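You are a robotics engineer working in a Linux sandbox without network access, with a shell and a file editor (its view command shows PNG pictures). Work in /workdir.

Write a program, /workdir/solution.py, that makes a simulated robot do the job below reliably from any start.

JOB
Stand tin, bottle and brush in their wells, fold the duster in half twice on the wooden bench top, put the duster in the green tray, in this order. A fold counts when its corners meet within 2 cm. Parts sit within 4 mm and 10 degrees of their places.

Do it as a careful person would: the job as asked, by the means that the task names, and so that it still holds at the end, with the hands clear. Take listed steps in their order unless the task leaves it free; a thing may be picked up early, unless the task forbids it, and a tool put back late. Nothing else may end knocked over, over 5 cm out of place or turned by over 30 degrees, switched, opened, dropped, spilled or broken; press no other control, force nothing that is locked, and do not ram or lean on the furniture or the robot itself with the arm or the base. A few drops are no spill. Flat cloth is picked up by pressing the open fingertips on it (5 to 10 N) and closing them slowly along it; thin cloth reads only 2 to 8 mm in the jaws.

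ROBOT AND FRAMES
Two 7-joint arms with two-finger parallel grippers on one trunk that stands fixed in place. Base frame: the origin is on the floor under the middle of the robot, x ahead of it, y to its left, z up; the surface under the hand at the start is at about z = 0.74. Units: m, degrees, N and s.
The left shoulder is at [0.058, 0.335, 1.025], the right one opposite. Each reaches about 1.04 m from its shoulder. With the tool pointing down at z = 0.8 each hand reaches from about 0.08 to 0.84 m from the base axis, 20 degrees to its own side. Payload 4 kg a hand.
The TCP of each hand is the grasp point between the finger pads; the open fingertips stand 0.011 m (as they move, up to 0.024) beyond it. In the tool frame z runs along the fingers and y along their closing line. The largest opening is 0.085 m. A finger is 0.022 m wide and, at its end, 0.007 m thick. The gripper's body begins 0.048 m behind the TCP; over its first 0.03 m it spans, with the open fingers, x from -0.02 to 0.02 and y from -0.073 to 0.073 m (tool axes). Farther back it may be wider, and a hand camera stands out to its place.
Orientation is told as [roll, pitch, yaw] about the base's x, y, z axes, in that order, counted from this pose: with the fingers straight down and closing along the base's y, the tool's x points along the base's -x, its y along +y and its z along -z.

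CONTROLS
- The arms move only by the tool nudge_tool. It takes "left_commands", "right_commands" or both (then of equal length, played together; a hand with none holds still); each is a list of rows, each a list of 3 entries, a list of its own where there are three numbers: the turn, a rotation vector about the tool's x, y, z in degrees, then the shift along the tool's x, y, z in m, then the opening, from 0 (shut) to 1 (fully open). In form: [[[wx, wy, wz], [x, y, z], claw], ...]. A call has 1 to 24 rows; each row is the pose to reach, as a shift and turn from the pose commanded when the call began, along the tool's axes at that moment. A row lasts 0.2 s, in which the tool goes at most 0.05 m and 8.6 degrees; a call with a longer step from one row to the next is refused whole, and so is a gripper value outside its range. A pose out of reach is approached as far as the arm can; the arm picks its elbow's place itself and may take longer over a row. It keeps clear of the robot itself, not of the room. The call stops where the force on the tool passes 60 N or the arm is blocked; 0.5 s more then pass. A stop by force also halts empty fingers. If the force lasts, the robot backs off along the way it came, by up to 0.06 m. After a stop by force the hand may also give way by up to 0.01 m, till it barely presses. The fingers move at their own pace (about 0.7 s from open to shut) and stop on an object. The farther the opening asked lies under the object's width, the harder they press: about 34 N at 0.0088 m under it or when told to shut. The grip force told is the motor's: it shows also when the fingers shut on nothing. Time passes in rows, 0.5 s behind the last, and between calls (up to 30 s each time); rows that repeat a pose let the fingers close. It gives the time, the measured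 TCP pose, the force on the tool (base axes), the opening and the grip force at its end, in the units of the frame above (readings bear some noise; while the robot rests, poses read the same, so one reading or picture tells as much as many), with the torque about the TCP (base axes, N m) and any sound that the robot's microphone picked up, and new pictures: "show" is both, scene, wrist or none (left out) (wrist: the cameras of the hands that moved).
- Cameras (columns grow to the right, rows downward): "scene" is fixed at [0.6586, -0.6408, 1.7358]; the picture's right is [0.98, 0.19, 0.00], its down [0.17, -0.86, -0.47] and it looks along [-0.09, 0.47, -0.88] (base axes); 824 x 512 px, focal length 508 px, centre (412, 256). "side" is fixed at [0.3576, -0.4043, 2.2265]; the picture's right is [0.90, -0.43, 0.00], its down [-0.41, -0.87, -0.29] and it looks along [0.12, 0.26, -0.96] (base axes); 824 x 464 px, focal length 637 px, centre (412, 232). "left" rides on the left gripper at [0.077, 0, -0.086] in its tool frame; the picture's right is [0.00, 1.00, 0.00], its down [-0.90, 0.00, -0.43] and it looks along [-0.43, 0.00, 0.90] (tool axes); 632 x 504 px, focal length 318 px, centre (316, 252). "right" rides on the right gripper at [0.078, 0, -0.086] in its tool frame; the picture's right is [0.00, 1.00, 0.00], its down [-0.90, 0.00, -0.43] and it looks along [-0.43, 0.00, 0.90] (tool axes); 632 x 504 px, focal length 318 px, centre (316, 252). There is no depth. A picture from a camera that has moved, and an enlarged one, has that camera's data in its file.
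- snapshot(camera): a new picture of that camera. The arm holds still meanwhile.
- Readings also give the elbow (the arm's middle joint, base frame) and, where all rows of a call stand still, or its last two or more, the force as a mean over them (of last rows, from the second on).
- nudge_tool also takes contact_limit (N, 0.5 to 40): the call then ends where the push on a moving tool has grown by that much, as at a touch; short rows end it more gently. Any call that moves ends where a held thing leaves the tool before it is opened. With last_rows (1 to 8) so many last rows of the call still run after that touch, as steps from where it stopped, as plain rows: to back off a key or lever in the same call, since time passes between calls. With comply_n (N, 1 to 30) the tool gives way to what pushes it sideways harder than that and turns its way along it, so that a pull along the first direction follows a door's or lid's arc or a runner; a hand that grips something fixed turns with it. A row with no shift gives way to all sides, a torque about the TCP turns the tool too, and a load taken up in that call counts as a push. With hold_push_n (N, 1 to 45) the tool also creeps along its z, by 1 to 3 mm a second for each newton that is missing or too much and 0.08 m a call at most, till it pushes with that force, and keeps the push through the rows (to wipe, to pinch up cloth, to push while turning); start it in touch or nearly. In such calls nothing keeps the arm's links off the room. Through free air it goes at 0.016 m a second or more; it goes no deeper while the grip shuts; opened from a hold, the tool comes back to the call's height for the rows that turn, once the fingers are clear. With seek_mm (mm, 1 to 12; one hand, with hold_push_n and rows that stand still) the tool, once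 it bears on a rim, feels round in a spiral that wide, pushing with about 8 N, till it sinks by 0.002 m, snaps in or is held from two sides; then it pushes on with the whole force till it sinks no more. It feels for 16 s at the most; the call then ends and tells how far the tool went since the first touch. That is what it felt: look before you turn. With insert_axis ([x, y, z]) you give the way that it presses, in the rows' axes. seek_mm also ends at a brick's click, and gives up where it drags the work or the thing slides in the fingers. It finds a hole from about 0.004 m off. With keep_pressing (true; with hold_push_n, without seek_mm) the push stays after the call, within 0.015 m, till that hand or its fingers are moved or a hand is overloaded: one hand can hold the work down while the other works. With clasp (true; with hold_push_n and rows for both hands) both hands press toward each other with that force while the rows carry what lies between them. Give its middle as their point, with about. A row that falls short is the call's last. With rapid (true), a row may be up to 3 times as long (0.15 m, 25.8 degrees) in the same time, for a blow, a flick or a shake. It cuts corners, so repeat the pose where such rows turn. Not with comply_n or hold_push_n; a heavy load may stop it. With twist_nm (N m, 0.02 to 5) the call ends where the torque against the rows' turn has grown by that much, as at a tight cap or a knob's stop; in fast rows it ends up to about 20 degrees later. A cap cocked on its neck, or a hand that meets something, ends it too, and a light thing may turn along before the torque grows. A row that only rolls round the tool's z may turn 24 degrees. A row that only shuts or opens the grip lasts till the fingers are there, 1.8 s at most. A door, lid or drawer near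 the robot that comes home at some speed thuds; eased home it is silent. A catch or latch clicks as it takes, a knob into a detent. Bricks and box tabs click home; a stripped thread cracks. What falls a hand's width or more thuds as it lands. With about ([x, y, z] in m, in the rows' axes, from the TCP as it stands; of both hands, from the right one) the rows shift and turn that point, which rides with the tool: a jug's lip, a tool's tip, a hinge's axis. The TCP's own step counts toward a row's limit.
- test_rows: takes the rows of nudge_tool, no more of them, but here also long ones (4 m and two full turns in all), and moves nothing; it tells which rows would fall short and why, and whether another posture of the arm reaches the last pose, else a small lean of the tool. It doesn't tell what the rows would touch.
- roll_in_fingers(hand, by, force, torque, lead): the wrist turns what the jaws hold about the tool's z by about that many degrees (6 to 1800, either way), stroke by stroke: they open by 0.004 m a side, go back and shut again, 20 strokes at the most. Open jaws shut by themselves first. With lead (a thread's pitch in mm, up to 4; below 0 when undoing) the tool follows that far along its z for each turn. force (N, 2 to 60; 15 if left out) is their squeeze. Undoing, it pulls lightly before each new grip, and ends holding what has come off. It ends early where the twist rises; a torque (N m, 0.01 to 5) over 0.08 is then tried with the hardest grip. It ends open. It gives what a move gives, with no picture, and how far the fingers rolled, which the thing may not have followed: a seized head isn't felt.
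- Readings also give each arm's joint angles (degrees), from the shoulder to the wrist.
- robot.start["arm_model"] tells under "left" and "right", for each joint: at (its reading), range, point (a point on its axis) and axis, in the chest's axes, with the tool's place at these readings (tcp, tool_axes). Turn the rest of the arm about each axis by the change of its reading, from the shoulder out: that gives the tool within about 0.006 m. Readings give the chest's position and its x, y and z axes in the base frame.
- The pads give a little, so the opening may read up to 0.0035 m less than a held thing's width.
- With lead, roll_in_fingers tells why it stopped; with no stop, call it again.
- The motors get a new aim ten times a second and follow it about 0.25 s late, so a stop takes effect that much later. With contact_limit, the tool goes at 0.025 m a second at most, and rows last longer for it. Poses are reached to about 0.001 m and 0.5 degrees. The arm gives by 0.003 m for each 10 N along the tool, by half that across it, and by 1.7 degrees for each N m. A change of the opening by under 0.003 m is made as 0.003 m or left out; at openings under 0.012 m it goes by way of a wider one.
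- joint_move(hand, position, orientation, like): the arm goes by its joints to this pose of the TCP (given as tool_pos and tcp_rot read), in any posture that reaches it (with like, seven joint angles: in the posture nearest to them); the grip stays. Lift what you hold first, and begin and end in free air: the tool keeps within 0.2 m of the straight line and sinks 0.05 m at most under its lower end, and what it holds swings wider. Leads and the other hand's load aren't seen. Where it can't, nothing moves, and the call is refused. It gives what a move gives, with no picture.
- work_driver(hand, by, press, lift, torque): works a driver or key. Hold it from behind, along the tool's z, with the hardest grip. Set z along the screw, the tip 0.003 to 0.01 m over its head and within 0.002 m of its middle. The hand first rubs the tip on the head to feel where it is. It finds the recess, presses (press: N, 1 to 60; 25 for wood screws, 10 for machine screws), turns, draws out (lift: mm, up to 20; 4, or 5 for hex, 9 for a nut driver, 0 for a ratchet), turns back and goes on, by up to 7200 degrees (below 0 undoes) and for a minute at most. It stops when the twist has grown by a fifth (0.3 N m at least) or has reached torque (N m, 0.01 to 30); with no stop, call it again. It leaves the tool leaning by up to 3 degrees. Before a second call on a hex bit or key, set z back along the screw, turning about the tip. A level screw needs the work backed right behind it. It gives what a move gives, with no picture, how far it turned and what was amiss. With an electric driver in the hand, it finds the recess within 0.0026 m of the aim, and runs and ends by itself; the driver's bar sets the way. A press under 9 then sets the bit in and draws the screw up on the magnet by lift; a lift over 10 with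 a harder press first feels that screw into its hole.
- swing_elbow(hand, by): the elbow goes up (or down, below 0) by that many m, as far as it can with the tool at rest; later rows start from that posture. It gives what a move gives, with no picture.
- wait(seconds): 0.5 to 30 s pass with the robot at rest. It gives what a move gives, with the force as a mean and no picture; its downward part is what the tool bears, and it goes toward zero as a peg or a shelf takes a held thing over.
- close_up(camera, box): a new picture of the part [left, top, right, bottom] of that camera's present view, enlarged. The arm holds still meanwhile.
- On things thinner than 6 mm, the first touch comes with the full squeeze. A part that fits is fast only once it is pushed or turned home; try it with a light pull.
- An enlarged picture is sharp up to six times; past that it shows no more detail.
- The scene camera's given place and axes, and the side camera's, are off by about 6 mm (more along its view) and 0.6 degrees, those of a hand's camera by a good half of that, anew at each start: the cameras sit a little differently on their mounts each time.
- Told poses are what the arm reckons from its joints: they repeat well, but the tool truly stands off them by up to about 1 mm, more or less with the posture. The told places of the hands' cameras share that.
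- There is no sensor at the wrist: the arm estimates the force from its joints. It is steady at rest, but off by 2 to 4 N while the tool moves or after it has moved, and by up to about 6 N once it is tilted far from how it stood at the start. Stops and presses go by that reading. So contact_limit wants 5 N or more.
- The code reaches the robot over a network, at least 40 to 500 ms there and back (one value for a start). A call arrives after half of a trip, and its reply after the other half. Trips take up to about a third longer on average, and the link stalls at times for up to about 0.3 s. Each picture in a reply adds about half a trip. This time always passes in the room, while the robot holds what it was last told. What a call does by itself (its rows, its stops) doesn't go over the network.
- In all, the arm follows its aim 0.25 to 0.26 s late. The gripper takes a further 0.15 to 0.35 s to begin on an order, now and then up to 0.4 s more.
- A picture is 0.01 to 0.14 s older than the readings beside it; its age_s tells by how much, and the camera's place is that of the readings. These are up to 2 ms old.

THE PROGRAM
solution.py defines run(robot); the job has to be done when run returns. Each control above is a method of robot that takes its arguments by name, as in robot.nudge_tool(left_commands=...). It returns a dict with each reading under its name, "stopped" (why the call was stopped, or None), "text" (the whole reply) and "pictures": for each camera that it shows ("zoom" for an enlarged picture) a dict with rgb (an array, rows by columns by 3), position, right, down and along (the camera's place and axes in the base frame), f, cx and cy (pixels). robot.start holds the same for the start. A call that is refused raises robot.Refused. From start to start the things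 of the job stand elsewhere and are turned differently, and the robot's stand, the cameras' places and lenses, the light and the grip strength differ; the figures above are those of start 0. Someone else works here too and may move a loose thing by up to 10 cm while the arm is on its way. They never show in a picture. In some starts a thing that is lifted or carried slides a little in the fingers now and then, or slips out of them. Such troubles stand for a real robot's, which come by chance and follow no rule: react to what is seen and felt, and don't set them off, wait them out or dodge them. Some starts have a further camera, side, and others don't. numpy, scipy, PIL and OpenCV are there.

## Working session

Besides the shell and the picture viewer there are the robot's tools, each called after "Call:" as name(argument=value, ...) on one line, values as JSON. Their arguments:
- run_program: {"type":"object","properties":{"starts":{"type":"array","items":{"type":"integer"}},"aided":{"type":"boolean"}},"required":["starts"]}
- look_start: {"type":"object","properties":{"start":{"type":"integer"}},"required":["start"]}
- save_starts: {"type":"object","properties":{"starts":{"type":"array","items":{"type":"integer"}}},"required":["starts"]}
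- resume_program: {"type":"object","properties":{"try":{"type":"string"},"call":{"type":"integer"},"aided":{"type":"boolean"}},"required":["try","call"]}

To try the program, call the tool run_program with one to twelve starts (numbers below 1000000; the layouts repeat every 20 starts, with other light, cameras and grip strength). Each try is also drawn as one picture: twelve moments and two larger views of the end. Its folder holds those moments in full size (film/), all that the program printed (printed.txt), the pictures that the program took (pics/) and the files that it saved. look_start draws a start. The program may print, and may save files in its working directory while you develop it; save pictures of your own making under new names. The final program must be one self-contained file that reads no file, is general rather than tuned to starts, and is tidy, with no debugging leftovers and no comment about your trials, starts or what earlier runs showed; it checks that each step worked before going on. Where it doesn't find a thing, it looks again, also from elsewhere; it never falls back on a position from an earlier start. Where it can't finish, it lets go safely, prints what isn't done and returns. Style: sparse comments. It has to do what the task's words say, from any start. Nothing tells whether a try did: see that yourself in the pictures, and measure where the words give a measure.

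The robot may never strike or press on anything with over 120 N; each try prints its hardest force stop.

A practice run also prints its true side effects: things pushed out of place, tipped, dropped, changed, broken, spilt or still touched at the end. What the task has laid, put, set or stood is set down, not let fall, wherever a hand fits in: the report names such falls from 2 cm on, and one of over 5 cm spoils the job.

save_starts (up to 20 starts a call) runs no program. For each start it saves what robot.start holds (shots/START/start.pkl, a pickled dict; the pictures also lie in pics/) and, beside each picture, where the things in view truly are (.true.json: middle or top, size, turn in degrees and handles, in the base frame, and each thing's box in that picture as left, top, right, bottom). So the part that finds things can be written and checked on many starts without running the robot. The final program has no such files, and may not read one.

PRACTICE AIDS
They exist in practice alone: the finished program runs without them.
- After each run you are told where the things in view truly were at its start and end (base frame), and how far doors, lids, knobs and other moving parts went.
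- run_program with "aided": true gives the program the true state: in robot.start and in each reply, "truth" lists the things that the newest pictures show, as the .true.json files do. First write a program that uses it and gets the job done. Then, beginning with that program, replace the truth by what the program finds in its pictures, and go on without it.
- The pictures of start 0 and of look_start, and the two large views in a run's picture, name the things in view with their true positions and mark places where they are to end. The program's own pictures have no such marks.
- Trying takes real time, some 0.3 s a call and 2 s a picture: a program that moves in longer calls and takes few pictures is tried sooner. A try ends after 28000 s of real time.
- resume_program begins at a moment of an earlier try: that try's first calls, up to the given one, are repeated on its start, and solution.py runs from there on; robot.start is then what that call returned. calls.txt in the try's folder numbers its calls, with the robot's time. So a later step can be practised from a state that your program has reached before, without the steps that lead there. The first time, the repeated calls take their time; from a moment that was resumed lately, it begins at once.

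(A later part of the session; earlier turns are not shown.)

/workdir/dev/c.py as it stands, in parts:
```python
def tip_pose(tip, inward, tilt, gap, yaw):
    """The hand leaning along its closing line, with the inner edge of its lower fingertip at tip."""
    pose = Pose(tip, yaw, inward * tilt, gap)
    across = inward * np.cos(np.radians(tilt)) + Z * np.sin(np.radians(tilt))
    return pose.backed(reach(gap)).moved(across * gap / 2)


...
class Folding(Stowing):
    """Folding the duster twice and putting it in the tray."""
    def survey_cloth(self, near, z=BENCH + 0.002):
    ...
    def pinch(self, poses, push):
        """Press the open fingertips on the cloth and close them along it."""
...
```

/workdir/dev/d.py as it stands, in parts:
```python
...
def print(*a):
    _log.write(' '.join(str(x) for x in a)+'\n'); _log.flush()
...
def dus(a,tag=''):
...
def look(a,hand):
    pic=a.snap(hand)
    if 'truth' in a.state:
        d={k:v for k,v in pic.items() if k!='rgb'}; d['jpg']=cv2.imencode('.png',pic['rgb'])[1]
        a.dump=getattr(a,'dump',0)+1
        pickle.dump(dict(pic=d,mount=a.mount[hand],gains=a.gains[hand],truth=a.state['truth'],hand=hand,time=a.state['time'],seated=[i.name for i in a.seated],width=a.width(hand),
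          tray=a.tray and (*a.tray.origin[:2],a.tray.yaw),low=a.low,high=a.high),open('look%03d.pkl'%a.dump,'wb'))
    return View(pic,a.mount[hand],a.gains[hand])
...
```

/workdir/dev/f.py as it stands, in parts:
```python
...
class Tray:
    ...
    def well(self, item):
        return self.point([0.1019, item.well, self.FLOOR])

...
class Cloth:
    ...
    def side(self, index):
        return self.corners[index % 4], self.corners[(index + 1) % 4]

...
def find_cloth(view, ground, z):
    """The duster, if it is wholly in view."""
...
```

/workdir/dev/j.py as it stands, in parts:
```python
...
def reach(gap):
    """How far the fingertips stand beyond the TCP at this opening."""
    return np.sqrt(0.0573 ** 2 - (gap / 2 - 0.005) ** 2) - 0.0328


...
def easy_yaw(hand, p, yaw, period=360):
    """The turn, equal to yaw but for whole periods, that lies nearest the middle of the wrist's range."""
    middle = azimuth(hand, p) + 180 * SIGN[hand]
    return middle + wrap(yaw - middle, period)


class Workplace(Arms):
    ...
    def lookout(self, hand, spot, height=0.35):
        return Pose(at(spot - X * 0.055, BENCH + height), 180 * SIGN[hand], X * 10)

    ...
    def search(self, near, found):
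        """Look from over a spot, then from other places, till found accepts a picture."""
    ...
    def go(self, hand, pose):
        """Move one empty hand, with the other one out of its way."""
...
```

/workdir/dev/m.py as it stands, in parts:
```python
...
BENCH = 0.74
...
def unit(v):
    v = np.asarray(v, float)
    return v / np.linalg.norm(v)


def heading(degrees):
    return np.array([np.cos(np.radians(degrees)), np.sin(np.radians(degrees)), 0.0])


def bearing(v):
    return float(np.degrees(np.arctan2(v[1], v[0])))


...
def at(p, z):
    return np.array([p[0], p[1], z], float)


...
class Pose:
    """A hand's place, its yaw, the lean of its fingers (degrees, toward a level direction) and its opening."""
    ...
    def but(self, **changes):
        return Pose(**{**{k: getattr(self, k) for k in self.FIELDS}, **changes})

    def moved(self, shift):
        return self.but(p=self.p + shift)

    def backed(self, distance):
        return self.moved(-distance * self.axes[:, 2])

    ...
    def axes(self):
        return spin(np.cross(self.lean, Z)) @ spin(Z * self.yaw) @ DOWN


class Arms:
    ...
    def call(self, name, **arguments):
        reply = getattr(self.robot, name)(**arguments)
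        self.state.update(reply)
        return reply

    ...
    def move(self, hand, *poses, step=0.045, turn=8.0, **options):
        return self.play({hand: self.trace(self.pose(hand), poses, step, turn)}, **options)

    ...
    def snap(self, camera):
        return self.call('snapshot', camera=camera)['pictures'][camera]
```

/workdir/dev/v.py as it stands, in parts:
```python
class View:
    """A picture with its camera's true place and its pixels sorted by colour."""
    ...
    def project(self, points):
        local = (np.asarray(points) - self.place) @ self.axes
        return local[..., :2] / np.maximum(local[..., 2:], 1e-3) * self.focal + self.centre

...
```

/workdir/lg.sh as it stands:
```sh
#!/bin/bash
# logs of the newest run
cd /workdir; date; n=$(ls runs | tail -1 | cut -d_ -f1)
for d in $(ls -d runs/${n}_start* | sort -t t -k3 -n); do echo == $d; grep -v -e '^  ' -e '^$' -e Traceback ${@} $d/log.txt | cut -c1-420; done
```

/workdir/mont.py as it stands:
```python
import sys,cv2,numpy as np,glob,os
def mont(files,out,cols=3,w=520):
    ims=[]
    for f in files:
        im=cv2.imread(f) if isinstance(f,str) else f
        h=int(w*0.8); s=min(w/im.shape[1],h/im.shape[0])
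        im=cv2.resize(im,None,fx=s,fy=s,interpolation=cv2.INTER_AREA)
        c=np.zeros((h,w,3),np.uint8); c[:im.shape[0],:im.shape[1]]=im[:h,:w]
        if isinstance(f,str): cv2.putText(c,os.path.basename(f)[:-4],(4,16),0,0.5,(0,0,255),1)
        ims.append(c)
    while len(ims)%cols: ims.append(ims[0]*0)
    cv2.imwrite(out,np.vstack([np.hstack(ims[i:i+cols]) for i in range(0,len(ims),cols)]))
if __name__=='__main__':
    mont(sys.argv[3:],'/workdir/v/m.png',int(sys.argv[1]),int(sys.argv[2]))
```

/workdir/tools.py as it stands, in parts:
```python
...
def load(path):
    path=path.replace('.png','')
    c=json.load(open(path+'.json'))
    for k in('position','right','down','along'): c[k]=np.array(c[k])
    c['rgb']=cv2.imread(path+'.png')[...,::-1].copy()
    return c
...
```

```bash
cd /workdir && ./lg.sh -e gripped -e 'let go'; cat runs/020_start140/log.txt
```

```text
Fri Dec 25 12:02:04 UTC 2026
== runs/020_start140
runs/020_start140/log.txt:tin lying right 0 -91 -0.0061
runs/020_start140/log.txt:<run_path>.Trouble: no hand gets at the fallen tin
== runs/020_start153
runs/020_start153/log.txt:tin lying right 0 -75 -0.0062
runs/020_start153/log.txt:<run_path>.Trouble: no hand gets at the fallen tin
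== runs/020_start165
runs/020_start165/log.txt:tin lying left 50 89 0.0045
runs/020_start165/log.txt:sits 0.0 [0. 0. 0.]
runs/020_start165/log.txt:sits 0.0 [0. 0. 0.]
runs/020_start165/log.txt:sits 0.0 [0. 0. 0.]
runs/020_start165/log.txt:sits 0 [0. 0. 0.]
runs/020_start165/log.txt:tin right 30 -124 0.0135 True
runs/020_start165/log.txt:tin right 30 -124 0.0135 True
runs/020_start165/log.txt:sits 0 [0. 0. 0.]
runs/020_start165/log.txt:tin right 0 -134 0.018 True
runs/020_start165/log.txt:82s touch w49.6 F[ 1 -2  1] inhand[ 1.9  0.  21.7] tilt0 z4 well[-0.6 -0. ] tray[-0.9 -1.8]
runs/020_start165/log.txt:sits 0.87 [0.2 0.1 0. ]
runs/020_start165/log.txt:bottle left 44 179 0.0082 True
runs/020_start165/log.txt:bottle left 44 126 -0.0084 True
runs/020_start165/log.txt:122s touch w34.0 F[0 1 4] inhand[-0.2 -0.2 12.2] tilt0 z4 well[0.5 0.2] tray[-1.1  0.6]
runs/020_start165/log.txt:sits 0.93 [ 1.4 -1.2  0. ]
runs/020_start165/log.txt:brush right 44 -131 0.0003 False
runs/020_start165/log.txt:149s touch w22.0 F[-1  1  2] inhand[ 2.8 -0.1  9.1] tilt0 z4 well[-79.4 139.1] tray[-1.2  0.3]
runs/020_start165/log.txt:sits 0.0 [0. 0. 0.]
runs/020_start165/log.txt:brush right 0 -158 0.0032 True
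runs/020_start165/log.txt:170s touch w20.4 F[ 1 -1  1] inhand[ 1.7 -0.6 13.1] tilt0 z4 well[-0.4  1.1] tray[ 1.2 -0.6]
runs/020_start165/log.txt:172s again w20.4 F[1 1 1] inhand[ 1.9 -0.8 13.1] tilt0 z4 well[-0.4  1.1] tray[ 1.2 -0.6]
runs/020_start165/log.txt:sits 0.9 [-1.1  1.4  0. ]
runs/020_start165/log.txt:180s seen [323.3 310.7] 0.95 yaw9 top22 D 316 319 | 314 298 | 445 436 err4
runs/020_start165/log.txt:198s pinch w2.4/2.4
runs/020_start165/log.txt:205s laid1 None w2.4/2.4
runs/020_start165/log.txt:212s seen [158.8 322.6] 0.98 yaw-0 top13 D 9 5 | 319 317 | 321 315
runs/020_start165/log.txt:229s pinch w85.2/4.0
runs/020_start165/log.txt:245s ridge w85.2/2.8
runs/020_start165/log.txt:255s ridge w85.2/6.0
runs/020_start165/log.txt:lay right [430.  98. 750.] 90 -180 40
runs/020_start165/log.txt:261s hang None w85.2/3.2 top211 D 16 17 | 26 30 | 35 15 (-7 6 15) (4 -6 -5) (-4 0 -19) (6 0 9)
runs/020_start165/log.txt:269s laid None w85.2/30.4
runs/020_start165/log.txt:271s seen [153.5 176.9] 0.77 yaw1 top44 D 12 25 | 5 28 | 26 12 (-4 -7 3) (-3 -6 -2) (-3 19 -2) (9 -6 2)
runs/020_start165/log.txt:281s scoop w85.2/9.6
runs/020_start165/log.txt:(np.float64(0.009), 180, 90, 8, 0.235, 0.068)
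runs/020_start165/log.txt:lay right [ 536.9 -194.9  753. ] 93 -177 8
runs/020_start165/log.txt:286s hang None w85.2/8.8 top198 D 99 148 | 88 30 | 118 120 (40 5 44) (21 -77 19) (-39 48 -33) (-22 23 -31)
runs/020_start165/log.txt:294s laid None w85.2/30.0
runs/020_start165/log.txt:296s seen [219.8 239.2] 0.68 yaw-43 top52 D 216 203 | 52 33 | 248 171 (-50 -115 24) (-34 -76 -7) (46 111 -10) (39 79 -8)
== runs/020_start166
runs/020_start166/log.txt:tin right 30 -139 0.0134 True
runs/020_start166/log.txt:33s touch w49.1 F[-1  0  1] inhand[-10.9  -0.3  28.4] tilt0 z4 well[ -84. -131.] tray[0.5 0.3]
runs/020_start166/log.txt:sits 0.0 [0. 0. 0.]
runs/020_start166/log.txt:tin right 0 -177 0.017 True
runs/020_start166/log.txt:53s touch w49.7 F[0 0 1] inhand[-2.3  0.1 23.8] tilt0 z4 well[1. 0.] tray[1.5 1.8]
runs/020_start166/log.txt:sits 0.91 [0.2 0.2 0. ]
runs/020_start166/log.txt:bottle right 12 -122 0.0158 True
runs/020_start166/log.txt:75s touch w33.5 F[0 0 1] inhand[-1.1  0.7 13.3] tilt0 z4 well[ 1.1 -0.2] tray[1.3 0.4]
runs/020_start166/log.txt:76s again w33.5 F[-1  0  1] inhand[-1.   0.2 13.3] tilt0 z4 well[ 1.1 -0.2] tray[1.3 0.4]
runs/020_start166/log.txt:sits 0.88 [0.8 0.  0. ]
runs/020_start166/log.txt:brush left 0 176 0.015 True
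runs/020_start166/log.txt:100s touch w21.6 F[ 0 -1  2] inhand[ 1.4 -0.   4.9] tilt0 z4 well[ 1.4 -0.6] tray[-0.9 -0.6]
runs/020_start166/log.txt:sits 0.89 [ 1.4 -0.7  0. ]
runs/020_start166/log.txt:107s seen [322.3 309. ] 0.95 yaw5 top23 D 315 319 | 312 298 | 445 434 err4
runs/020_start166/log.txt:124s pinch w2.3/2.3
runs/020_start166/log.txt:132s laid1 None w2.3/2.3
runs/020_start166/log.txt:139s seen [159.3 322.6] 0.97 yaw-0 top14 D 10 5 | 318 317 | 320 315
runs/020_start166/log.txt:153s pinch w85.3/3.9
runs/020_start166/log.txt:165s ridge w85.3/3.6
runs/020_start166/log.txt:lay right [460.  68. 750.] 90 -180 40
runs/020_start166/log.txt:171s hang None w85.3/3.1 top202 D 17 31 | 35 9 | 11 34 (-12 5 3) (11 -22 2) (-3 5 -4) (4 11 -1)
runs/020_start166/log.txt:179s laid None w85.3/29.6
runs/020_start166/log.txt:182s seen [147.1 166.5] 0.91 yaw3 top29 D 19 22 | 31 9 | 11 16 (-15 -2 -1) (16 -4 -1) (-5 3 -1) (3 4 3)
runs/020_start166/log.txt:190s scoop w85.3/5.2
runs/020_start166/log.txt:(np.float64(0.0375), 90, 90, 8, 0.235, 0.078)
runs/020_start166/log.txt:lay right [ 664.  -335.5  753. ] 171 -99 8
runs/020_start166/log.txt:198s hang None w85.3/3.6 top212 D 11 19 | 23 9 | 10 14 (-5 -8 4) (7 11 2) (1 -6 -4) (-3 2 -1)
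runs/020_start166/log.txt:205s laid None w85.3/29.6
runs/020_start166/log.txt:209s seen [163.6 158.9] 0.93 yaw-9 top35 D 16 26 | 37 5 | 14 22 (0 -16 1) (7 20 -2) (-4 -3 -1) (-2 0 2)
== runs/020_start170
runs/020_start170/log.txt:<run_path>.Trouble: no hand gets at the tin
== runs/020_start175
runs/020_start175/log.txt:tin lying right 50 -15 -0.9922
runs/020_start175/log.txt:<run_path>.Trouble: no hand gets at the fallen tin
== runs/020_start176
runs/020_start176/log.txt:tin lying right 0 -90 -0.0062
runs/020_start176/log.txt:<run_path>.Trouble: no hand gets at the fallen tin
== runs/020_start178
runs/020_start178/log.txt:tin lying right 50 -271 0.0066
runs/020_start178/log.txt:sits 0.0 [0. 0. 0.]
runs/020_start178/log.txt:sits 0.0 [0. 0. 0.]
runs/020_start178/log.txt:sits 0.0 [0. 0. 0.]
runs/020_start178/log.txt:sits 0.0 [0. 0. 0.]
runs/020_start178/log.txt:tin right 44 -173 0.0108 True
runs/020_start178/log.txt:51s touch w49.9 F[ 0 -1  5] inhand[-9.3 -0.2 25.2] tilt0 z4 well[-0.7  0.5] tray[-1.3  0.5]
runs/020_start178/log.txt:sits 0.95 [0.3 0.5 0. ]
runs/020_start178/log.txt:bottle right 12 -130 0.0161 True
runs/020_start178/log.txt:bottle right 12 -129 0.0161 True
runs/020_start178/log.txt:91s touch w33.6 F[1 0 1] inhand[ 1.7 -0.1  9.6] tilt0 z4 well[-0.7  1.9] tray[-1.7  0.6]
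runs/020_start178/log.txt:sits 0.87 [0.1 0.5 0. ]
runs/020_start178/log.txt:brush right 30 -172 0.0129 True
runs/020_start178/log.txt:116s touch w22.1 F[0 0 0] inhand[3.  0.4 8.9] tilt2 z19 well[-0.7  2.8] tray[-1.8  2. ]
runs/020_start178/log.txt:117s again w22.1 F[0 0 0] inhand[3.  0.1 8.8] tilt2 z19 well[-0.7  2.8] tray[-1.8  2. ]
runs/020_start178/log.txt:122s seek w22.1 F[ 2 -1  1] inhand[3.2 0.8 9. ] tilt1 z4 well[ 0.3 -0.2] tray[-1.8  2. ] right joints allow a turn about the tool's z of: [320.0, -200.0] the right tool went since the first touch: [0.0003, -0.0025, -0.0157] stopped in row 3 (right hand): it sank and bears again, or is held from two sides; the commanded pose is now the measured one
runs/020_start178/log.txt:sits 0.81 [ 0.1 -0.6  0. ]
runs/020_start178/log.txt:131s seen [323.4 310. ] 0.95 yaw5 top23 D 315 319 | 312 298 | 445 434 err5
runs/020_start178/log.txt:154s pinch w4.5/2.4
runs/020_start178/log.txt:162s laid1 None w2.4/2.4
runs/020_start178/log.txt:168s seen [159.2 322.4] 0.97 yaw0 top10 D 10 5 | 319 318 | 321 316
runs/020_start178/log.txt:177s seen [158.7 322. ] 0.98 yaw0 top10 D 10 5 | 319 318 | 321 316
runs/020_start178/log.txt:Refused: row 1 steps farther than a row can; nothing moved
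tin lying right 0 -91 -0.0061
Traceback (most recent call last):
  File "solution.py", line 1113, in run
    for it in a.items: a.stand(it)
                       ~~~~~~~^^^^
  File "solution.py", line 880, in stand
    (self.move_standing if item.upright else self.move_lying)(item)
    ~~~~~~~~~~~~~~~~~~~~~~~~~~~~~~~~~~~~~~~~~~~~~~~~~~~~~~~~~^^^^^^
  File "solution.py", line 852, in move_lying
    raise Trouble(f'no hand gets at the fallen {item.name}')
<run_path>.Trouble: no hand gets at the fallen tin
grep: go: No such file or directory
grep: go: No such file or directory
grep: go: No such file or directory
grep: go: No such file or directory
grep: go: No such file or directory
grep: go: No such file or directory
grep: go: No such file or directory
grep: go: No such file or directory
```

```bash
cd /workdir && for i in 1 2 3 4 5 6 7 8 9; do echo "#### e$i"; cat dev/e$i.py; done | cut -c1-220
```

```text
#### e1
def run(robot):
    import os, time
    print(os.getcwd(), [m for m in dir(robot) if not m.startswith('_')])
    b = Bot(robot)
    print(robot.start['truth'])
    r = b.go('right', ([0.70,-0.28,0.90], ori(0)))
    print(r['text']); print(r.keys())
    c = b.snap('right')
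    print(b.last['text'])
    b.zoom('right', [166,130,466,370])
    print(b.last['text'], {k:v for k,v in b.last['pictures']['zoom'].items() if k!='rgb'}, b.last['pictures']['zoom']['rgb'].shape)
    b.go('right', ([0.70,-0.28,0.90], ori(-90))); b.show('right'); b.snap('right')
    b.go('right', ([0.70,-0.28,0.82], ori(-90))); b.show('right'); b.snap('right')
    b.go('right', ([0.60,-0.28,0.90], ori(0,-30))); b.show('right'); b.snap('right')
    b.go('left', ([0.62,0.18,0.90], ori(0,-30))); b.show('left'); c=b.snap('left')
    for n in ('polish tin','oil bottle','track brush'):
        u,v = proj(c, next(t for t in robot.start['truth'] if t['name']==n)['centre'])
        b.zoom('left', [max(0,u-60),max(0,v-48),min(632,u+60),min(504,v+48)])
    c=b.snap('scene')
    u,v=proj(c,[0.6,-0.28,0.98])
    b.zoom('scene',[u-160,v-100,u+160,v+100])
    c=b.snap('side')
    r = robot.test_rows(left_commands=[[[0,0,0],[-0.3,0,0],1]])
    print(r)
    b.save()
#### e2
def run(robot):
    b = Bot(robot)
    d = next(t for t in robot.start['truth'] if t['name']=='duster')
    C = np.array(d['own_corners'])
    c = C[1]; u = (C[2]-C[1])/np.linalg.norm(C[2]-C[1]); v = (C[0]-C[1])/np.linalg.norm(C[0]-C[1])
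    p = c+0.03*u+0.035*v
    R = ori(0)
    b.go('right', ([p[0],p[1],0.80], R, 0.5)); b.show('right'); b.snap('right')
    b.go('right', ([p[0],p[1],0.74], R, 0.5), step=0.005, contact_limit=6); b.show('right')
    b.snap('right')
    r=b.go('right', *[(None,None,g) for g in np.linspace(0.5,0.5,5)], hold_push_n=7); b.show('right'); print(r['text'][-300:])
    r=b.go('right', *[(None,None,g) for g in list(np.linspace(0.5,0,12))+[0,0]], hold_push_n=7); b.show('right'); print(r['text'][-300:])
    b.snap('right')
    q,_=b.pose('right')
    b.go('right', (q+[0,0.005,0.04],), step=0.01); b.show('right'); b.snap('right')
    c=b.snap('scene'); uu,vv=proj(c,q); b.zoom('scene',[uu-80,vv-50,uu+80,vv+50])
    b.go('right', (q+[0,0.05,0.12],), step=0.02); b.show('right'); b.snap('right'); print(b.thing('duster'))
    b.zoom('scene',[uu-120,vv-100,uu+120,vv+50]); b.snap('left')
    b.save()
#### e3
def run(robot):
    import time
    b = Bot(robot); k = variant()//20
    w, out, tilt = [(0.035,0.008,0),(0.035,0.008,45),(0.04,-0.008,0),(0.04,-0.008,45)][k%4]
    C = np.array(b.thing('duster')['own_corners']); C[:,2]=0.74
    Z=np.array([0,0,1.])
    src={'left':C[3],'right':C[2]}; dst={'left':C[0],'right':C[1]}
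    side=unit(C[3]-C[2]); d=unit(C[0]+C[1]-C[2]-C[3])
    ins={'left':-side*0.02,'right':side*0.02}
    yaw=np.degrees(np.arctan2(-d[1],-d[0]))
    R={'left':ori(yaw+90),'right':ori(yaw-90)}
    H=('left','right')
    P={h:src[h]+ins[h]+d*(out+w/2) for h in H}
    b.play({h:b.path(h,[(P[h]+Z*0.14,R[h],w/0.085),(P[h]+Z*0.03,)]) for h in H})
    for h in H: b.show(h)
    b.play({h:b.path(h,[(P[h]+Z*0.025,None,None,4)]) for h in H}, hold_push_n=7)
    for h in H: b.show(h)
    b.snap('right')
    def closing(h):
        p,r=b.pose(h); n=10
        return [(p+d*w/2*min(1,i/n),r,w/0.085*max(0,1-i/n)) for i in range(1,n+4)]
    b.play({h:closing(h) for h in H}, hold_push_n=7)
    for h in H: b.show(h)
    b.snap('right'); print(b.thing('duster'))
    s=out+w
    E={h:dst[h]+ins[h]-d*s for h in H}
    ax=np.cross(Z,d)
    def arc(h,ts):
        p0=A[h]; pts=[]
        for t in ts:
            p=p0+(E[h]+Z*0.032-p0)*(1-np.cos(np.pi*t))/2+Z*0.085*np.sin(np.pi*t)
            pts.append((p,turn(ax,tilt*t)@R[h],0))
        return pts
    A={h:b.pose(h)[0] for h in H}
    b.play({h:arc(h,np.linspace(0,1,25)[1:]) for h in H})
    for h in H: b.show(h)
    b.snap('right'); b.snap('left'); print(b.thing('duster')); scene_zoom(b,(C[0]+C[1])/2,0.22)
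    b.play({h:b.path(h,[(None,None,0.3)]) for h in H})
    b.snap('right'); print(b.thing('duster'))
    b.play({h:b.path(h,[(b.pose(h)[0]+Z*0.03+d*0.04,),(b.pose(h)[0]+Z*0.16+d*0.04,R[h],1)],step=0.02) for h in H})
    b.snap('right'); b.snap('left'); print(b.thing('duster')); scene_zoom(b,(C[0]+C[1])/2,0.22)
#### e4
def run(robot):
    b = Bot(robot); k = variant()//20
    # phi, a, b, w, pitch0, pitch1
    V=[(0,0.020,0.015,0.030,0,0),(0,0.014,0.012,0.025,0,0),(90,0.004,0.036,0.03,0,0),(45,0.022,0.022,0.04,0,0),(90,0.008,0.022,0.032,0,0),(45,0.015,0.015,0.032,0,0)]
    phi,a,bb,w,t0,t1 = V[k%len(V)]
    C = np.array(b.thing('duster')['own_corners']); C[:,2]=0.74
    src={'left':C[3],'right':C[2]}; dst={'left':C[0],'right':C[1]}
    side=unit(C[3]-C[2]); d=unit(C[0]+C[1]-C[2]-C[3]); side=unit(side-d*(side@d))
    inn={'left':-side,'right':side}
    yaw=np.degrees(np.arctan2(-d[1],-d[0]))
    R={'left':ori(yaw+90-phi),'right':ori(yaw-90+phi)}
    H=('left','right')
    cd={h:d*np.cos(np.radians(phi))+inn[h]*np.sin(np.radians(phi)) for h in H}
    P={h:src[h]+inn[h]*bb+d*a-cd[h]*w/2 for h in H}
    b.play({h:b.path(h,[(P[h]+Z*0.14,R[h],w/0.085),(P[h]+Z*0.03,)]) for h in H})
    b.play({h:b.path(h,[(P[h]+Z*0.025,None,None,4)]) for h in H}, hold_push_n=7)
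    for h in H: b.show(h)
    def closing(h):
        p,r=b.pose(h); n=10
        return [(p+cd[h]*w/2*min(1,i/n),r,w/0.085*max(0,1-i/n)) for i in range(1,n+4)]
    b.play({h:closing(h) for h in H}, hold_push_n=7)
    for h in H: b.show(h)
    b.snap('right'); dus(b,'pinched')
    E={h:dst[h]+inn[h]*bb-d*a for h in H}
    ax=np.cross(Z,d)
    def arc(h,ts):
        p0=A[h]; pts=[]
        for t in ts:
            p=p0+(E[h]+Z*0.034-p0)*(1-np.cos(np.pi*t))/2+Z*0.085*np.sin(np.pi*t)
            pts.append((p,R[h],0))
        return pts
    A={h:b.pose(h)[0] for h in H}
    b.play({h:arc(h,np.linspace(0,1,25)[1:]) for h in H})
    for h in H: b.show(h)
    b.snap('right'); dus(b,'over')
    b.play({h:b.path(h,[(None,None,0.3)]) for h in H})
    b.snap('right'); dus(b,'opened')
    b.play({h:b.path(h,[(b.pose(h)[0]+Z*0.01+d*0.04,),(b.pose(h)[0]+Z*0.06,ori(yaw),1)],step=0.02) for h in H})
    b.snap('right'); b.snap('left'); dus(b,'end')
#### e5
L=0.315
def run(robot):
    b = Bot(robot); k = variant()//20
    V=[(0.045,0.04),(0.036,0.045),(0.021,0.032),(0.055,0.04),(0.028,0.045),(0.015,0.03)]
    s,w = V[k%len(V)]
    C = np.array(b.thing('duster')['own_corners']); C[:,2]=0.74
    src={'left':C[3],'right':C[2]}; dst={'left':C[0],'right':C[1]}
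    side=unit(C[0]-C[1]); d=np.cross(Z,side)
    inn={'left':-side,'right':side}
    yaw=np.degrees(np.arctan2(-d[1],-d[0]))
    sg={'left':1,'right':-1}
    H=('left','right')
    R={h:ori(yaw+sg[h]*45) for h in H}
    cd={h:unit(d+inn[h]) for h in H}
    P={h:src[h]+cd[h]*(s-w/2) for h in H}
    b.play({h:b.path(h,[(P[h]+Z*0.14,R[h],w/0.085),(P[h]+Z*0.03,)]) for h in H})
    b.play({h:b.path(h,[(P[h]+Z*0.025,None,None,4)]) for h in H}, hold_push_n=7)
    def closing(h):
        p,r=b.pose(h); n=10
        return [(p+cd[h]*w/2*min(1,i/n),r,w/0.085*max(0,1-i/n)) for i in range(1,n+4)]
    b.play({h:closing(h) for h in H}, hold_push_n=7)
    for h in H: b.show(h)
    dus(b,'pinched')
    b.zoom('right',[216,200,416,360]); b.zoom('left',[216,200,416,360])
    E={h:dst[h]+unit(inn[h]-d)*s for h in H}
    def arc(h,ts):
        p0=A[h]; pts=[]
        for t in ts:
            u=(1-np.cos(np.pi*t))/2
            p=p0+(E[h]+Z*0.034-p0)*u+Z*0.085*np.sin(np.pi*t)
            pts.append((p,ori(yaw+sg[h]*(45+90*u)),0))
        return pts
    A={h:b.pose(h)[0] for h in H}
    b.play({h:arc(h,np.linspace(0,1,25)[1:]) for h in H})
    for h in H: b.show(h)
    b.snap('right'); dus(b,'over')
    b.play({h:b.path(h,[(None,None,0.5)]) for h in H})
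    b.snap('right'); dus(b,'opened')
    b.play({h:b.path(h,[(b.pose(h)[0]+Z*0.04,),(dst[h]+inn[h]*0.02-d*0.08+Z*0.12,ori(yaw),1)],step=0.02) for h in H})
    b.snap('right'); b.snap('left'); dus(b,'end')
#### e6
L=0.315
def run(robot):
    b = Bot(robot); k = variant()//20
    w,ins,drag = [(0.04,0.02,0.03),(0.06,0.02,0.03),(0.05,0.03,0.015)][k%3]
    C = np.array(b.thing('duster')['own_corners']); C[:,2]=0.74
    mid={'left':(C[3]+C[0])/2,'right':(C[2]+C[1])/2}
    side=unit(mid['left']-mid['right']); d=np.cross(Z,side)
    inn={'left':-side,'right':side}
    yaw=np.degrees(np.arctan2(-d[1],-d[0]))
    sg={'left':1,'right':-1}
    R={h:ori(yaw+sg[h]*90) for h in H}
    P={h:mid[h]+inn[h]*ins for h in H}
    pinch(b,P,R,w)
    dus(b,'pinched'); b.snap('right')
    c=(mid['left']+mid['right'])/2
    Q={h:c-inn[h]*(L/2-ins) for h in H}
    hang=L/2-w/2+0.024
    b.play({h:b.path(h,[(Q[h]+Z*(hang+0.015),)],step=0.02) for h in H})
    b.play({h:b.path(h,[(Q[h]+Z*(hang+0.015)+d*0.06,)],step=0.015) for h in H})
    b.snap('right'); dus(b,'hang'); scene_zoom(b,c+Z*0.05,0.25)
    run_=hang-0.034+0.015
    b.play({h:b.path(h,[(Q[h]+Z*0.036+d*(0.06-run_-0.015),),(Q[h]+Z*0.036+d*(0.06-run_-0.015-drag),)],step=0.015) for h in H})
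    b.snap('right'); dus(b,'laid')
    b.play({h:b.path(h,[(None,None,0.5)]) for h in H})
    dus(b,'opened')
    b.play({h:b.path(h,[(b.pose(h)[0]+Z*0.05-d*0.02,),(c-inn[h]*0.14+Z*0.14,ori(yaw),1)],step=0.03) for h in H})
    b.snap('right'); b.snap('left'); dus(b,'end'); print(b.thing('duster')['corners'])
#### e7
L=0.315
def run(robot):
    b = Bot(robot); b.snap('scene')
    w=0.044
    C = np.array(b.thing('duster')['corners']); C[:,2]=0.74
    c=C.mean(0)
    side=unit(C[0]+C[3]-C[1]-C[2]); d=np.cross(Z,side)
    yaw=np.degrees(np.arctan2(-d[1],-d[0]))
    h='right'
    b.go('left',([0.45,0.3,0.9],ori(-20,-20)))
    P=c+d*0.005
    pinch(b,{h:P},{h:ori(yaw)},w)
    dus(b,'pinched'); b.snap('right'); b.snap('left')
    hang=L/2-w/2+0.024
    b.go(h,(P+Z*(hang+0.025),),step=0.02)
    b.go(h,(P+Z*(hang+0.025)+side*0.08,),step=0.015)
    b.snap('right'); dus(b,'hang'); scene_zoom(b,c+Z*0.05,0.25); b.snap('left')
    b.go(h,(P+Z*(hang-0.03)+side*0.0,),(P+Z*0.04-side*0.10,),(P+Z*0.04-side*0.12,),step=0.015)
    b.snap('right'); dus(b,'laid'); print(widths(b))
    b.go(h,(None,None,0.5))
    dus(b,'opened')
    b.go(h,(b.pose(h)[0]+Z*0.05-side*0.02,),(c-side*0.04+Z*0.14,ori(yaw),1),step=0.03)
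    b.snap('right'); dus(b,'end'); print(b.thing('duster')['corners']);scene_zoom(b,c,0.2)
#### e8
def run(robot):
    b = Bot(robot)
    h='right'
    b.go('left',([0.40,0.40,0.95],ori(0,-20)))
    C = np.array(b.thing('duster')['corners']); C[:,2]=0.74
    side=unit(C[0]+C[3]-C[1]-C[2]); d=np.cross(Z,side)   # d toward robot
    def test(tag,inner,c,w,**kw):
        wd=epinch(b,h,inner,c,w,**kw); p,_=b.pose(h); dus(b,'  ')
        b.go(h,(p+Z*0.02,),step=0.012); print(tag,'width',wd,b.last[h+'_width'])
        b.zoom('right',[166,150,466,390])
        b.go(h,(p+Z*0.003,),step=0.012)
        b.go(h,(None,None,w/0.085+.1,3),(p+Z*0.07,))
    test('open edge soft',C[1]+side*0.09-d*0.014,side,0.044,keep=0)
    test('open edge hard',C[1]+side*0.27-d*0.014,side,0.044,keep=0,push=25)
    test('short end s34',C[1]-d*0.11+side*0.034,side,0.044)
    test('middle hard',C[1]-d*0.10+side*0.22,side,0.044,keep=0,push=25)
    b.go(h,(C.mean(0)+Z*0.2,ori(5),1)); b.snap('right')
#### e9
L=0.315
def run(robot):
    b = Bot(robot)
    h='right'
    b.go('left',([0.40,0.33,0.90],ori(-25,-30)))
    C = np.array(b.thing('duster')['corners']); C[:,2]=0.74
    side=unit(C[0]+C[3]-C[1]-C[2]); d=np.cross(Z,side)   # d toward robot
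    w=0.044
    wd=epinch(b,h,(C[2]+C[3])/2+d*0.012+side*w/2,side,w,keep=0,push=10); p,_=b.pose(h); dus(b,f'seed {wd}')
    b.go(h,(p+Z*0.05+d*0.01,),step=0.012); dus(b,'lifted'); b.snap('right')
    b.go(h,(p+Z*0.008+d*0.01,),step=0.012)
    b.go(h,(None,None,0.4,3),(p+Z*0.07,)); dus(b,'released'); b.snap('right')
    C = np.array(b.thing('duster')['corners']); C[:,2]=0.74
    c=C.mean(0)
    w=0.05
    wd=epinch(b,h,c+d*0.005+side*w/2,side,w,keep=0,push=10); p,_=b.pose(h); dus(b,f'pinch {wd}')
    P=p.copy(); P[2]=0.74
    hang=L/2-w/2+0.024
    b.go(h,(P+Z*(hang+0.04),),step=0.02)
    b.go(h,(P+Z*(hang+0.04)+side*0.12,),step=0.015)
    b.snap('right'); dus(b,'hang'); b.snap('left')
    b.go(h,(P+Z*(hang-0.02)+side*0.04,),(P+Z*0.04-side*0.08,),(P+Z*0.04-side*0.11,),step=0.015)
    b.snap('right'); dus(b,'laid'); print(widths(b))
    b.go(h,(None,None,0.5))
    b.go(h,(b.pose(h)[0]+Z*0.05-side*0.02,),(c-side*0.04+Z*0.14-d*0.03,ori(5),1),step=0.03)
    b.snap('right'); dus(b,'end'); print(b.thing('duster')['corners'])
```

```bash
cd /workdir && awk '$2>125 && $2<185' runs/020_start166/calls.txt | tr '\n' ';'; ls runs/020_start166/pics | grep png | tail -8; ls runs/020_start165/pics | grep png | tail -8; cat runs/020_start178/log.txt | tail -22
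```

```text
74 128.3 s nudge_tool;75 132.1 s nudge_tool;76 134.2 s nudge_tool;77 138.8 s nudge_tool;78 138.9 s snapshot;79 144.1 s nudge_tool;80 144.2 s snapshot;81 145.5 s nudge_tool;82 147.3 s nudge_tool;83 151.7 s nudge_tool;84 152.9 s nudge_tool;85 153.7 s nudge_tool;86 155.7 s nudge_tool;87 156.9 s nudge_tool;88 157.1 s snapshot;89 158.2 s nudge_tool;90 165.4 s nudge_tool;91 167.8 s nudge_tool;92 170.8 s nudge_tool;93 175.9 s nudge_tool;94 177.5 s nudge_tool;95 178.9 s nudge_tool;96 181.5 s nudge_tool;97 181.6 s snapshot;98 184.2 s nudge_tool;99 184.4 s snapshot;085_left.png
086_right.png
098_left.png
101_right.png
110_right.png
121_right.png
123_right.png
136_right.png
137_left.png
138_right.png
149_right.png
152_right.png
161_right.png
175_right.png
177_right.png
189_right.png
    ~~~~~~~~^^
  File "solution.py", line 1059, in duster
    while not self.fold_again(cloth):
              ~~~~~~~~~~~~~~~^^^^^^^
  File "solution.py", line 1015, in fold_again
    self.pinch({hand: seed}, 10)
    ~~~~~~~~~~^^^^^^^^^^^^^^^^^^
  File "solution.py", line 920, in pinch
    self.play({h: [p.moved(-Z * 0.0017 * i) for i in (1, 2, 3)] for h, p in poses.items()}, hold_push_n=push)
    ~~~~~~~~~^^^^^^^^^^^^^^^^^^^^^^^^^^^^^^^^^^^^^^^^^^^^^^^^^^^^^^^^^^^^^^^^^^^^^^^^^^^^^^^^^^^^^^^^^^^^^^^^
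  File "solution.py", line 121, in play
    stopped = self.call('nudge_tool', **commands, **options)['stopped']
              ~~~~~~~~~^^^^^^^^^^^^^^^^^^^^^^^^^^^^^^^^^^^^^
  File "solution.py", line 82, in call
    reply = getattr(self.robot, name)(**arguments)
           ~~~~~~~~~~~~^^
Refused: row 1 steps farther than a row can; nothing moved
```

```bash
cd /workdir && tail -14 runs/020_start178/calls.txt | tr '\n' ';'; ls runs/020_start178; A=runs/020_start166/pics; C=runs/020_start165/pics; D=runs/020_start178/pics; python3 mont.py 4 480 $A/101_right.png $A/110_right.png $A/121_right.png $A/136_right.png $C/152_right.png $C/161_right.png $C/175_right.png $C/177_right.png $(ls $D/*.png | tail -4)
```

```text
78 152.6 s nudge_tool;79 153.9 s nudge_tool;80 157.8 s nudge_tool;81 161.5 s nudge_tool;82 163.6 s nudge_tool;83 168.3 s nudge_tool;84 168.4 s snapshot;85 173.7 s nudge_tool;86 173.8 s snapshot;87 176.6 s nudge_tool;88 176.8 s snapshot;89 178.9 s nudge_tool;90 179.1 s snapshot;91 180.7 s nudge_tool;calls.txt
film
film.png
log.txt
look001.pkl
look002.pkl
look003.pkl
look004.pkl
look005.pkl
look006.pkl
look007.pkl
look008.pkl
look009.pkl
look010.pkl
look011.pkl
look012.pkl
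look013.pkl
look014.pkl
look015.pkl
look016.pkl
look017.pkl
look018.pkl
look019.pkl
look020.pkl
look021.pkl
look022.pkl
look023.pkl
look024.pkl
look025.pkl
look026.pkl
look027.pkl
look028.pkl
look029.pkl
pics
printed.txt
solution.py
```

View /workdir/v/m.png

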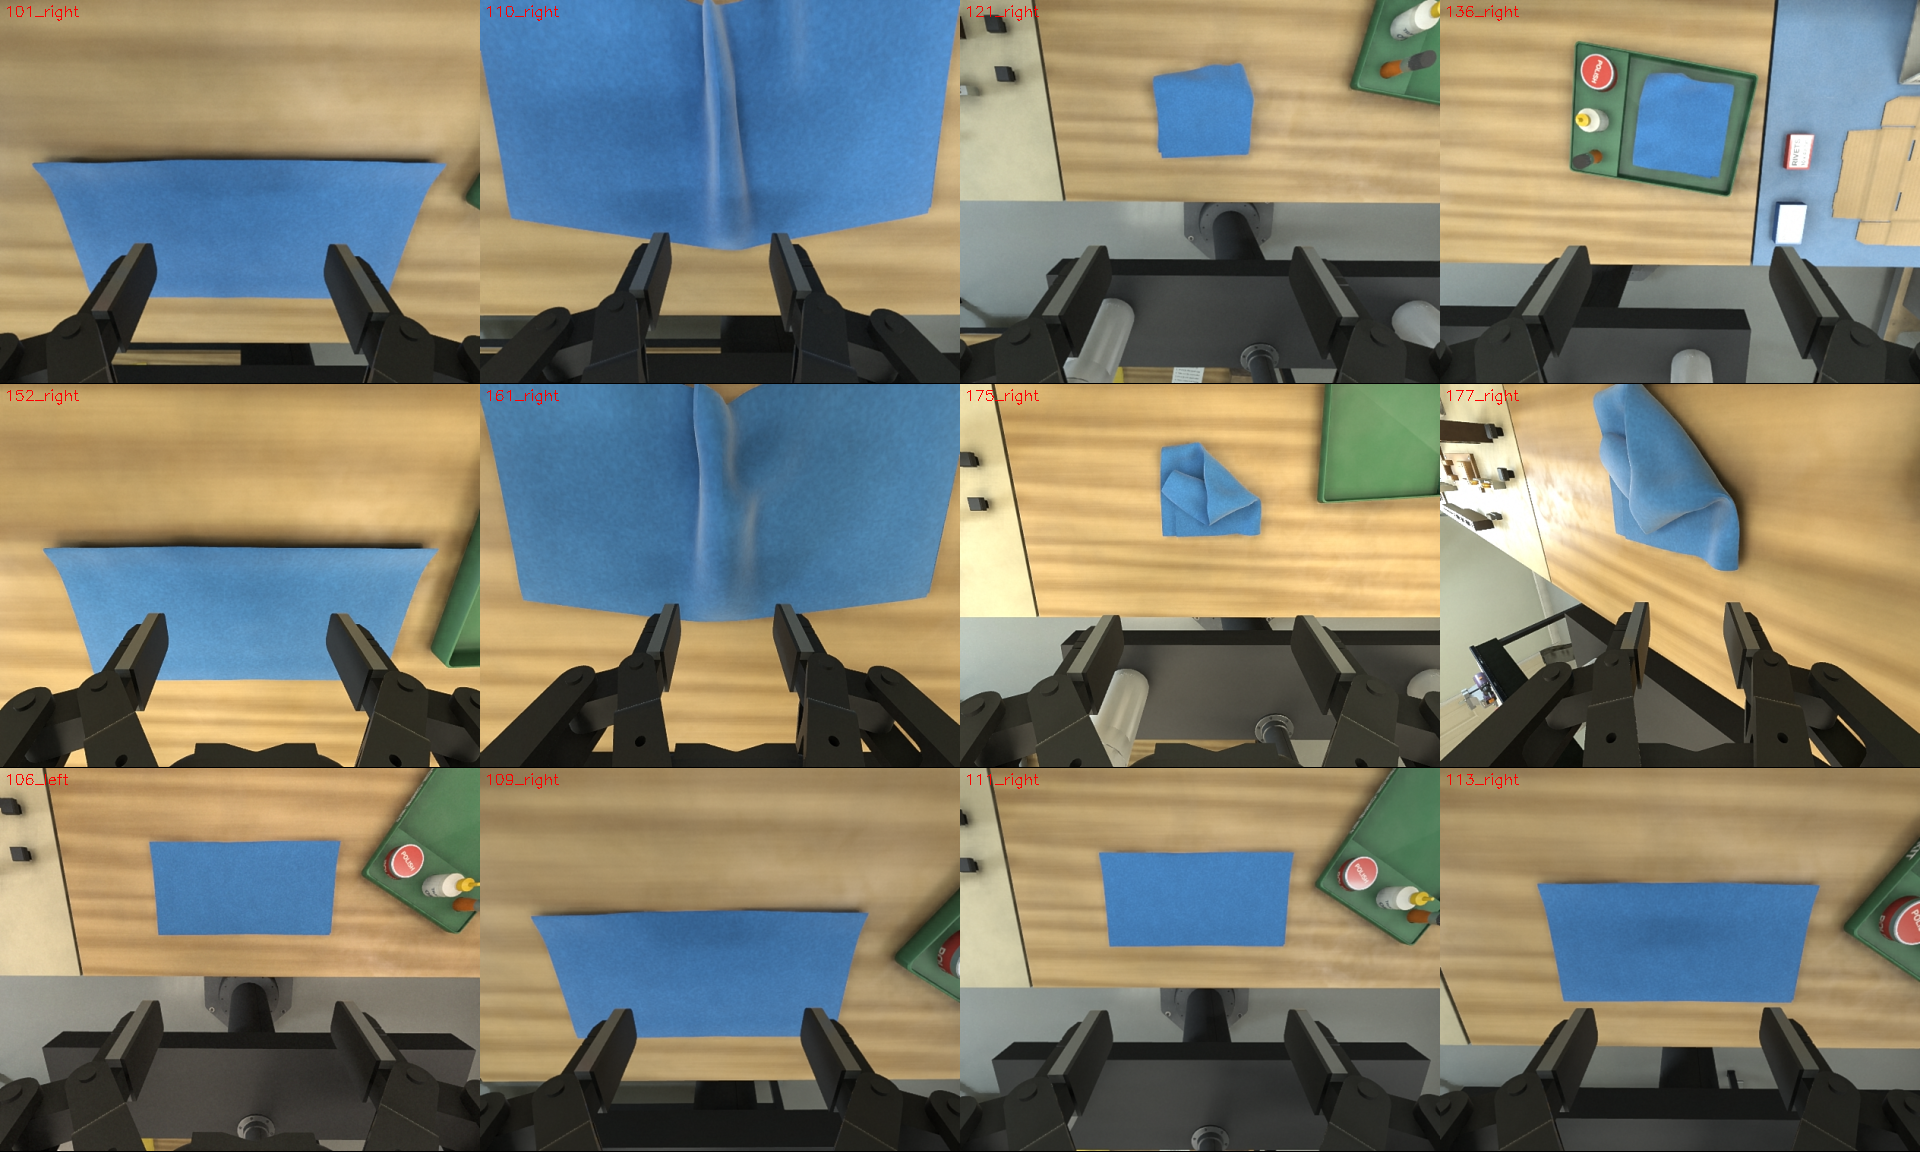

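```bash
cd /workdir && cat > mkres.py <<'E'
import pickle,glob,sys,numpy as np
out={}
for run in sys.argv[1:]:
    L=[pickle.load(open(f,'rb')) for f in sorted(glob.glob(f'runs/{run}/look*.pkl'))]
    c=lambda x: np.round(x,5).tolist()
    out[int(run.split('start')[1])]=dict(mount={l['hand']:c(l['mount']) for l in L},gains={l['hand']:c(l['gains']) for l in L},low=c(L[-1]['low']),high=c(L[-1]['high']),tray=c(L[-1]['tray']))
open('dev/res.py','w').write(f'''
RES={out!r}
def resumed(robot):
    a=Folding(robot); r=RES[int(re.search(r'start(\\d+)', os.getcwd()).group(1))]
    a.mount={{h:np.array(v) for h,v in r['mount'].items()}}; a.gains={{h:np.array(v) for h,v in r['gains'].items()}}
    a.low,a.high,a.tray=np.array(r['low']),np.array(r['high']),Tray(*r['tray'])
    for it in a.items: it.foot=a.tray.well(it); a.seated.append(it)
    return a
def runno(): return int(re.search(r'(\\d+)_start', os.getcwd()).group(1))
''')
E
python3 mkres.py 020_start166 020_start165 020_start178
cat >> dev/d.py <<'E'
_play=Arms.play
def play(a,tracks,**o):
    r=_play(a,tracks,**o)
    for h,rows in tracks.items():
        e=np.linalg.norm(a.pose(h).p-rows[-1].p); ang=np.degrees(Rotation.from_matrix(a.pose(h).axes.T@rows[-1].axes).magnitude())
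        if not o and (r or e>0.004 or ang>2):
            print('OFF',f"{a.state['time']:.0f}s",h,round(e*1000),round(ang),rows[-1].p*1000,round(rows[-1].yaw),rows[-1].lean,a.state[h+'_joint angles'],' '.join(l for l in a.state['text'].split('\n') if not l.startswith(('left_','right_','time','chest')))[:400])
    return r
Arms.play=play
def zoom(a,p,r=0.2,cam='scene'):
    if not hasattr(a,'scene'): a.scene=View(a.snap(cam))
    v=a.scene; c=v.project(p); s=r*v.focal/np.linalg.norm(p-v.place)
    a.call('close_up',camera=cam,box=[int(max(0,c[0]-s)),int(max(0,c[1]-s*.8)),int(min(824,c[0]+s)),int(min(512,c[1]+s*.8))])
E
cat > dev/r3.py <<'E'
def run(robot):
    a=resumed(robot); k=runno()-21
    try:
        inset,gap,pitch=[(0.014,0.08,45),(0.014,0.04,45),(0.025,0.05,25),(0.014,0.05,0)][k%4]; print(inset,gap,pitch)
        cloth=a.survey_cloth(np.array([0.48,0.09,BENCH])); hand='right'
        crease=np.mean(cloth.side(2),0); far=np.cross(unit(cloth.corners[3]-cloth.corners[2]),Z)
        spot=at(crease-far*inset,BENCH+reach(gap)+0.008)
        seed=Pose(spot,easy_yaw(hand,spot,bearing(far)+180),gap=gap)
        a.go(hand,seed.moved(Z*0.05)); a.move(hand,seed); a.pinch({hand:seed},10)
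        p=a.pose(hand)
        a.move(hand,p.but(p=at(p.p-X*0.03,BENCH+0.1),lean=X*pitch*0.5),p.but(p=at(p.p-X*0.08,BENCH+0.26),lean=X*pitch),step=0.02)
        end=np.array([0.47,0.0,BENCH]); u=heading(45)
        last=tip_pose(end+Y*0.008+Z*0.01,u,40,0,-225)
        def pose(d,h,t):
            q=Pose(end+Y*d+Z*h,-180-45*t,X*pitch*(1-t)+u*40*t,0); return q.backed(reach(0))
        a.move(hand,pose(0.33,0.24,0),step=0.025); a.dus('hang'); zoom(a,end+Y*0.33+Z*0.13); a.look(hand)
        a.move(hand,pose(0.30,0.195,0.1),pose(0.2,0.14,0.4),step=0.018); zoom(a,end+Y*0.25+Z*0.05)
        a.move(hand,pose(0.045,0.02,1),pose(0.028,0.01,1),last,step=0.018); a.dus('laid'); zoom(a,end+Y*0.1)
        o=[tip_pose(end+Y*0.008+Z*0.01,u,40,g,-225) for g in (0.008,0.016,0.024,0.03,0.03)]
        a.play({hand:o}); a.move(hand,o[-1].backed(0.04),step=0.012)
        a.go(hand,a.lookout(hand,end+Y*0.11,0.22)); a.survey_cloth(None,BENCH+0.005) if not (c:=find_cloth(a.look(hand),a.on_top,BENCH+0.005)) else (setattr(a,'cloth',c),a.dus('seen'))
    except Exception: print(traceback.format_exc())
E
./mk.sh dev/m.py dev/v.py dev/f.py dev/j.py dev/c.py dev/d.py dev/res.py dev/r3.py
```

```text
(no output)
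```

Call:
resume_program(try="020_start166", call=78, aided=true)

```text
start 166: the program ran to its end; ended at 182 s after 24 calls; force stops 0; side effects: none; picture: runs/021_start166/film.png
truly, at the start (base frame, m): green tray middle [0.604, -0.266, 0.752], turned 81.0 degrees; polish tin middle [0.722, 0.236, 0.758], turned 105.0 degrees; oil bottle middle [0.44, 0.272, 0.789], turned -83.0 degrees; track brush middle [0.608, 0.289, 0.783], turned 14.0 degrees; duster middle [0.54, 0.06, 0.742], its own corners [[0.365, 0.199, 0.741], [0.398, -0.111, 0.741], [0.715, -0.076, 0.742], [0.679, 0.22, 0.741]], 98% lying open; wooden bench top top [0.562, -0.025, 0.74], turned 90.0 degrees; green tray top [0.598, -0.306, 0.744], turned 81.0 degrees; guide block middle [0.545, 0.455, 0.751], turned -90.0 degrees; guide block middle [0.615, 0.455, 0.751], turned -90.0 degrees; sash stile middle [0.615, 0.53, 0.8], turned -180.0 degrees; rivet carton middle [0.56, -0.51, 0.748], turned 0.0 degrees; sash roller middle [0.52, 0.54, 0.758], turned -90.0 degrees; roller carton middle [0.425, -0.51, 0.75], turned 0.0 degrees
truly, at the end (base frame, m): green tray middle [0.604, -0.266, 0.752], turned 81.0 degrees; polish tin middle [0.682, -0.176, 0.762], turned 157.0 degrees; oil bottle middle [0.611, -0.164, 0.793], turned -99.0 degrees; track brush middle [0.552, -0.155, 0.787], turned 7.0 degrees; duster middle [0.461, 0.091, 0.744], its own corners [[0.457, 0.199, 0.746], [0.454, 0.193, 0.741], [0.466, 0.2, 0.743], [0.468, 0.196, 0.745]], 27% lying open; wooden bench top top [0.562, -0.025, 0.74], turned 90.0 degrees; green tray top [0.598, -0.306, 0.744], turned 81.0 degrees; roller carton middle [0.425, -0.51, 0.75], turned 0.0 degrees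; brown card box right front ear middle [0.402, -0.681, 0.741], turned to -0.0 degrees (shut 90.0, open 0.0); brown card box inner wall middle [0.515, -0.621, 0.741], turned to -0.0 degrees (shut 90.0, open 0.0); brown card box wall top middle [0.515, -0.65, 0.741], turned to -0.0 degrees (shut 90.0, open 0.0); rivet carton middle [0.56, -0.51, 0.748], turned 0.0 degrees; brown card box front wall middle [0.515, -0.68, 0.741], turned to -0.0 degrees (shut 90.0, open 0.0); brown card box right side middle [0.402, -0.798, 0.741], turned to 0.0 degrees (shut 90.0, open 0.0); brown card box middle [0.515, -0.798, 0.741], turned -180.0 degrees; brown card box left front ear middle [0.628, -0.681, 0.741], turned to -0.0 degrees (shut 90.0, open 0.0)
truly, parts that move: brown card box right front ear turns from 90 (shut) to 0 (open) degrees: -0 at the start, -0 to -0 on the way, -0 at the end; brown card box inner wall turns from 90 (shut) to 0 (open) degrees: -0 at the start, -0 to -0 on the way, -0 at the end; brown card box wall top turns from 90 (shut) to 0 (open) degrees: -0 at the start, -0 to -0 on the way, -0 at the end; brown card box front wall turns from 90 (shut) to 0 (open) degrees: -0 at the start, -0 to -0 on the way, -0 at the end; brown card box right side turns from 90 (shut) to 0 (open) degrees: 0 at the start, 0 to 0 on the way, 0 at the end; brown card box left front ear turns from 90 (shut) to 0 (open) degrees: -0 at the start, -0 to -0 on the way, -0 at the end
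```

```bash
cd /workdir && ./lg.sh; ls runs/021_start166/pics | grep png | tail -7; python3 mont.py 5 380 $(ls runs/021_start166/pics/*.png | tail -5)
```

```text
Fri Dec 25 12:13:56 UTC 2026
== runs/021_start166
0.014 0.08 45
140s seen [158.9 321.9] 0.97 yaw-1 top14 D 10 5 | 318 317 | 320 315
154s pinch w85.3/3.6
OFF 157s right 5 0 [ 472.    86.5 1000. ] -180 [45.  0.  0.] [69.3, 28.3, 6.5, 96.6, 53.7, 47.1, -99.8] right joints allow a turn about the tool's z of: [110.0, -280.0]
160s hang w85.3/3.6 top266 D 13 16 | 19 5 | 14 19 (-6 7 -1) (-4 -12 -2) (6 0 -1) (6 3 3)
168s laid w85.3/3.6
OFF 174s right 116 46 [415. 110. 960.] -180 [10.  0.  0.] [88.5, 35.2, 67.8, 123.7, 90.8, -35.8, -175.4] right hand out of reach, approached as far as the arm can: row 5 (row 5: joint 7 at its end (1 is at the shoulder); short by 0.014 m and 6.0 degrees) right joints allow a turn about the tool's z of: [0.0, -350.0]
182s seen [160.8 162.9] 0.95 yaw-45 top20 D 11 14 | 8 5 | 10 15 (-4 2 2) (-7 -4 -3) (5 3 -1) (7 -1 1)
113_zoom.png
114_right.png
116_zoom.png
118_zoom.png
123_right.png
126_left.png
128_left.png
```

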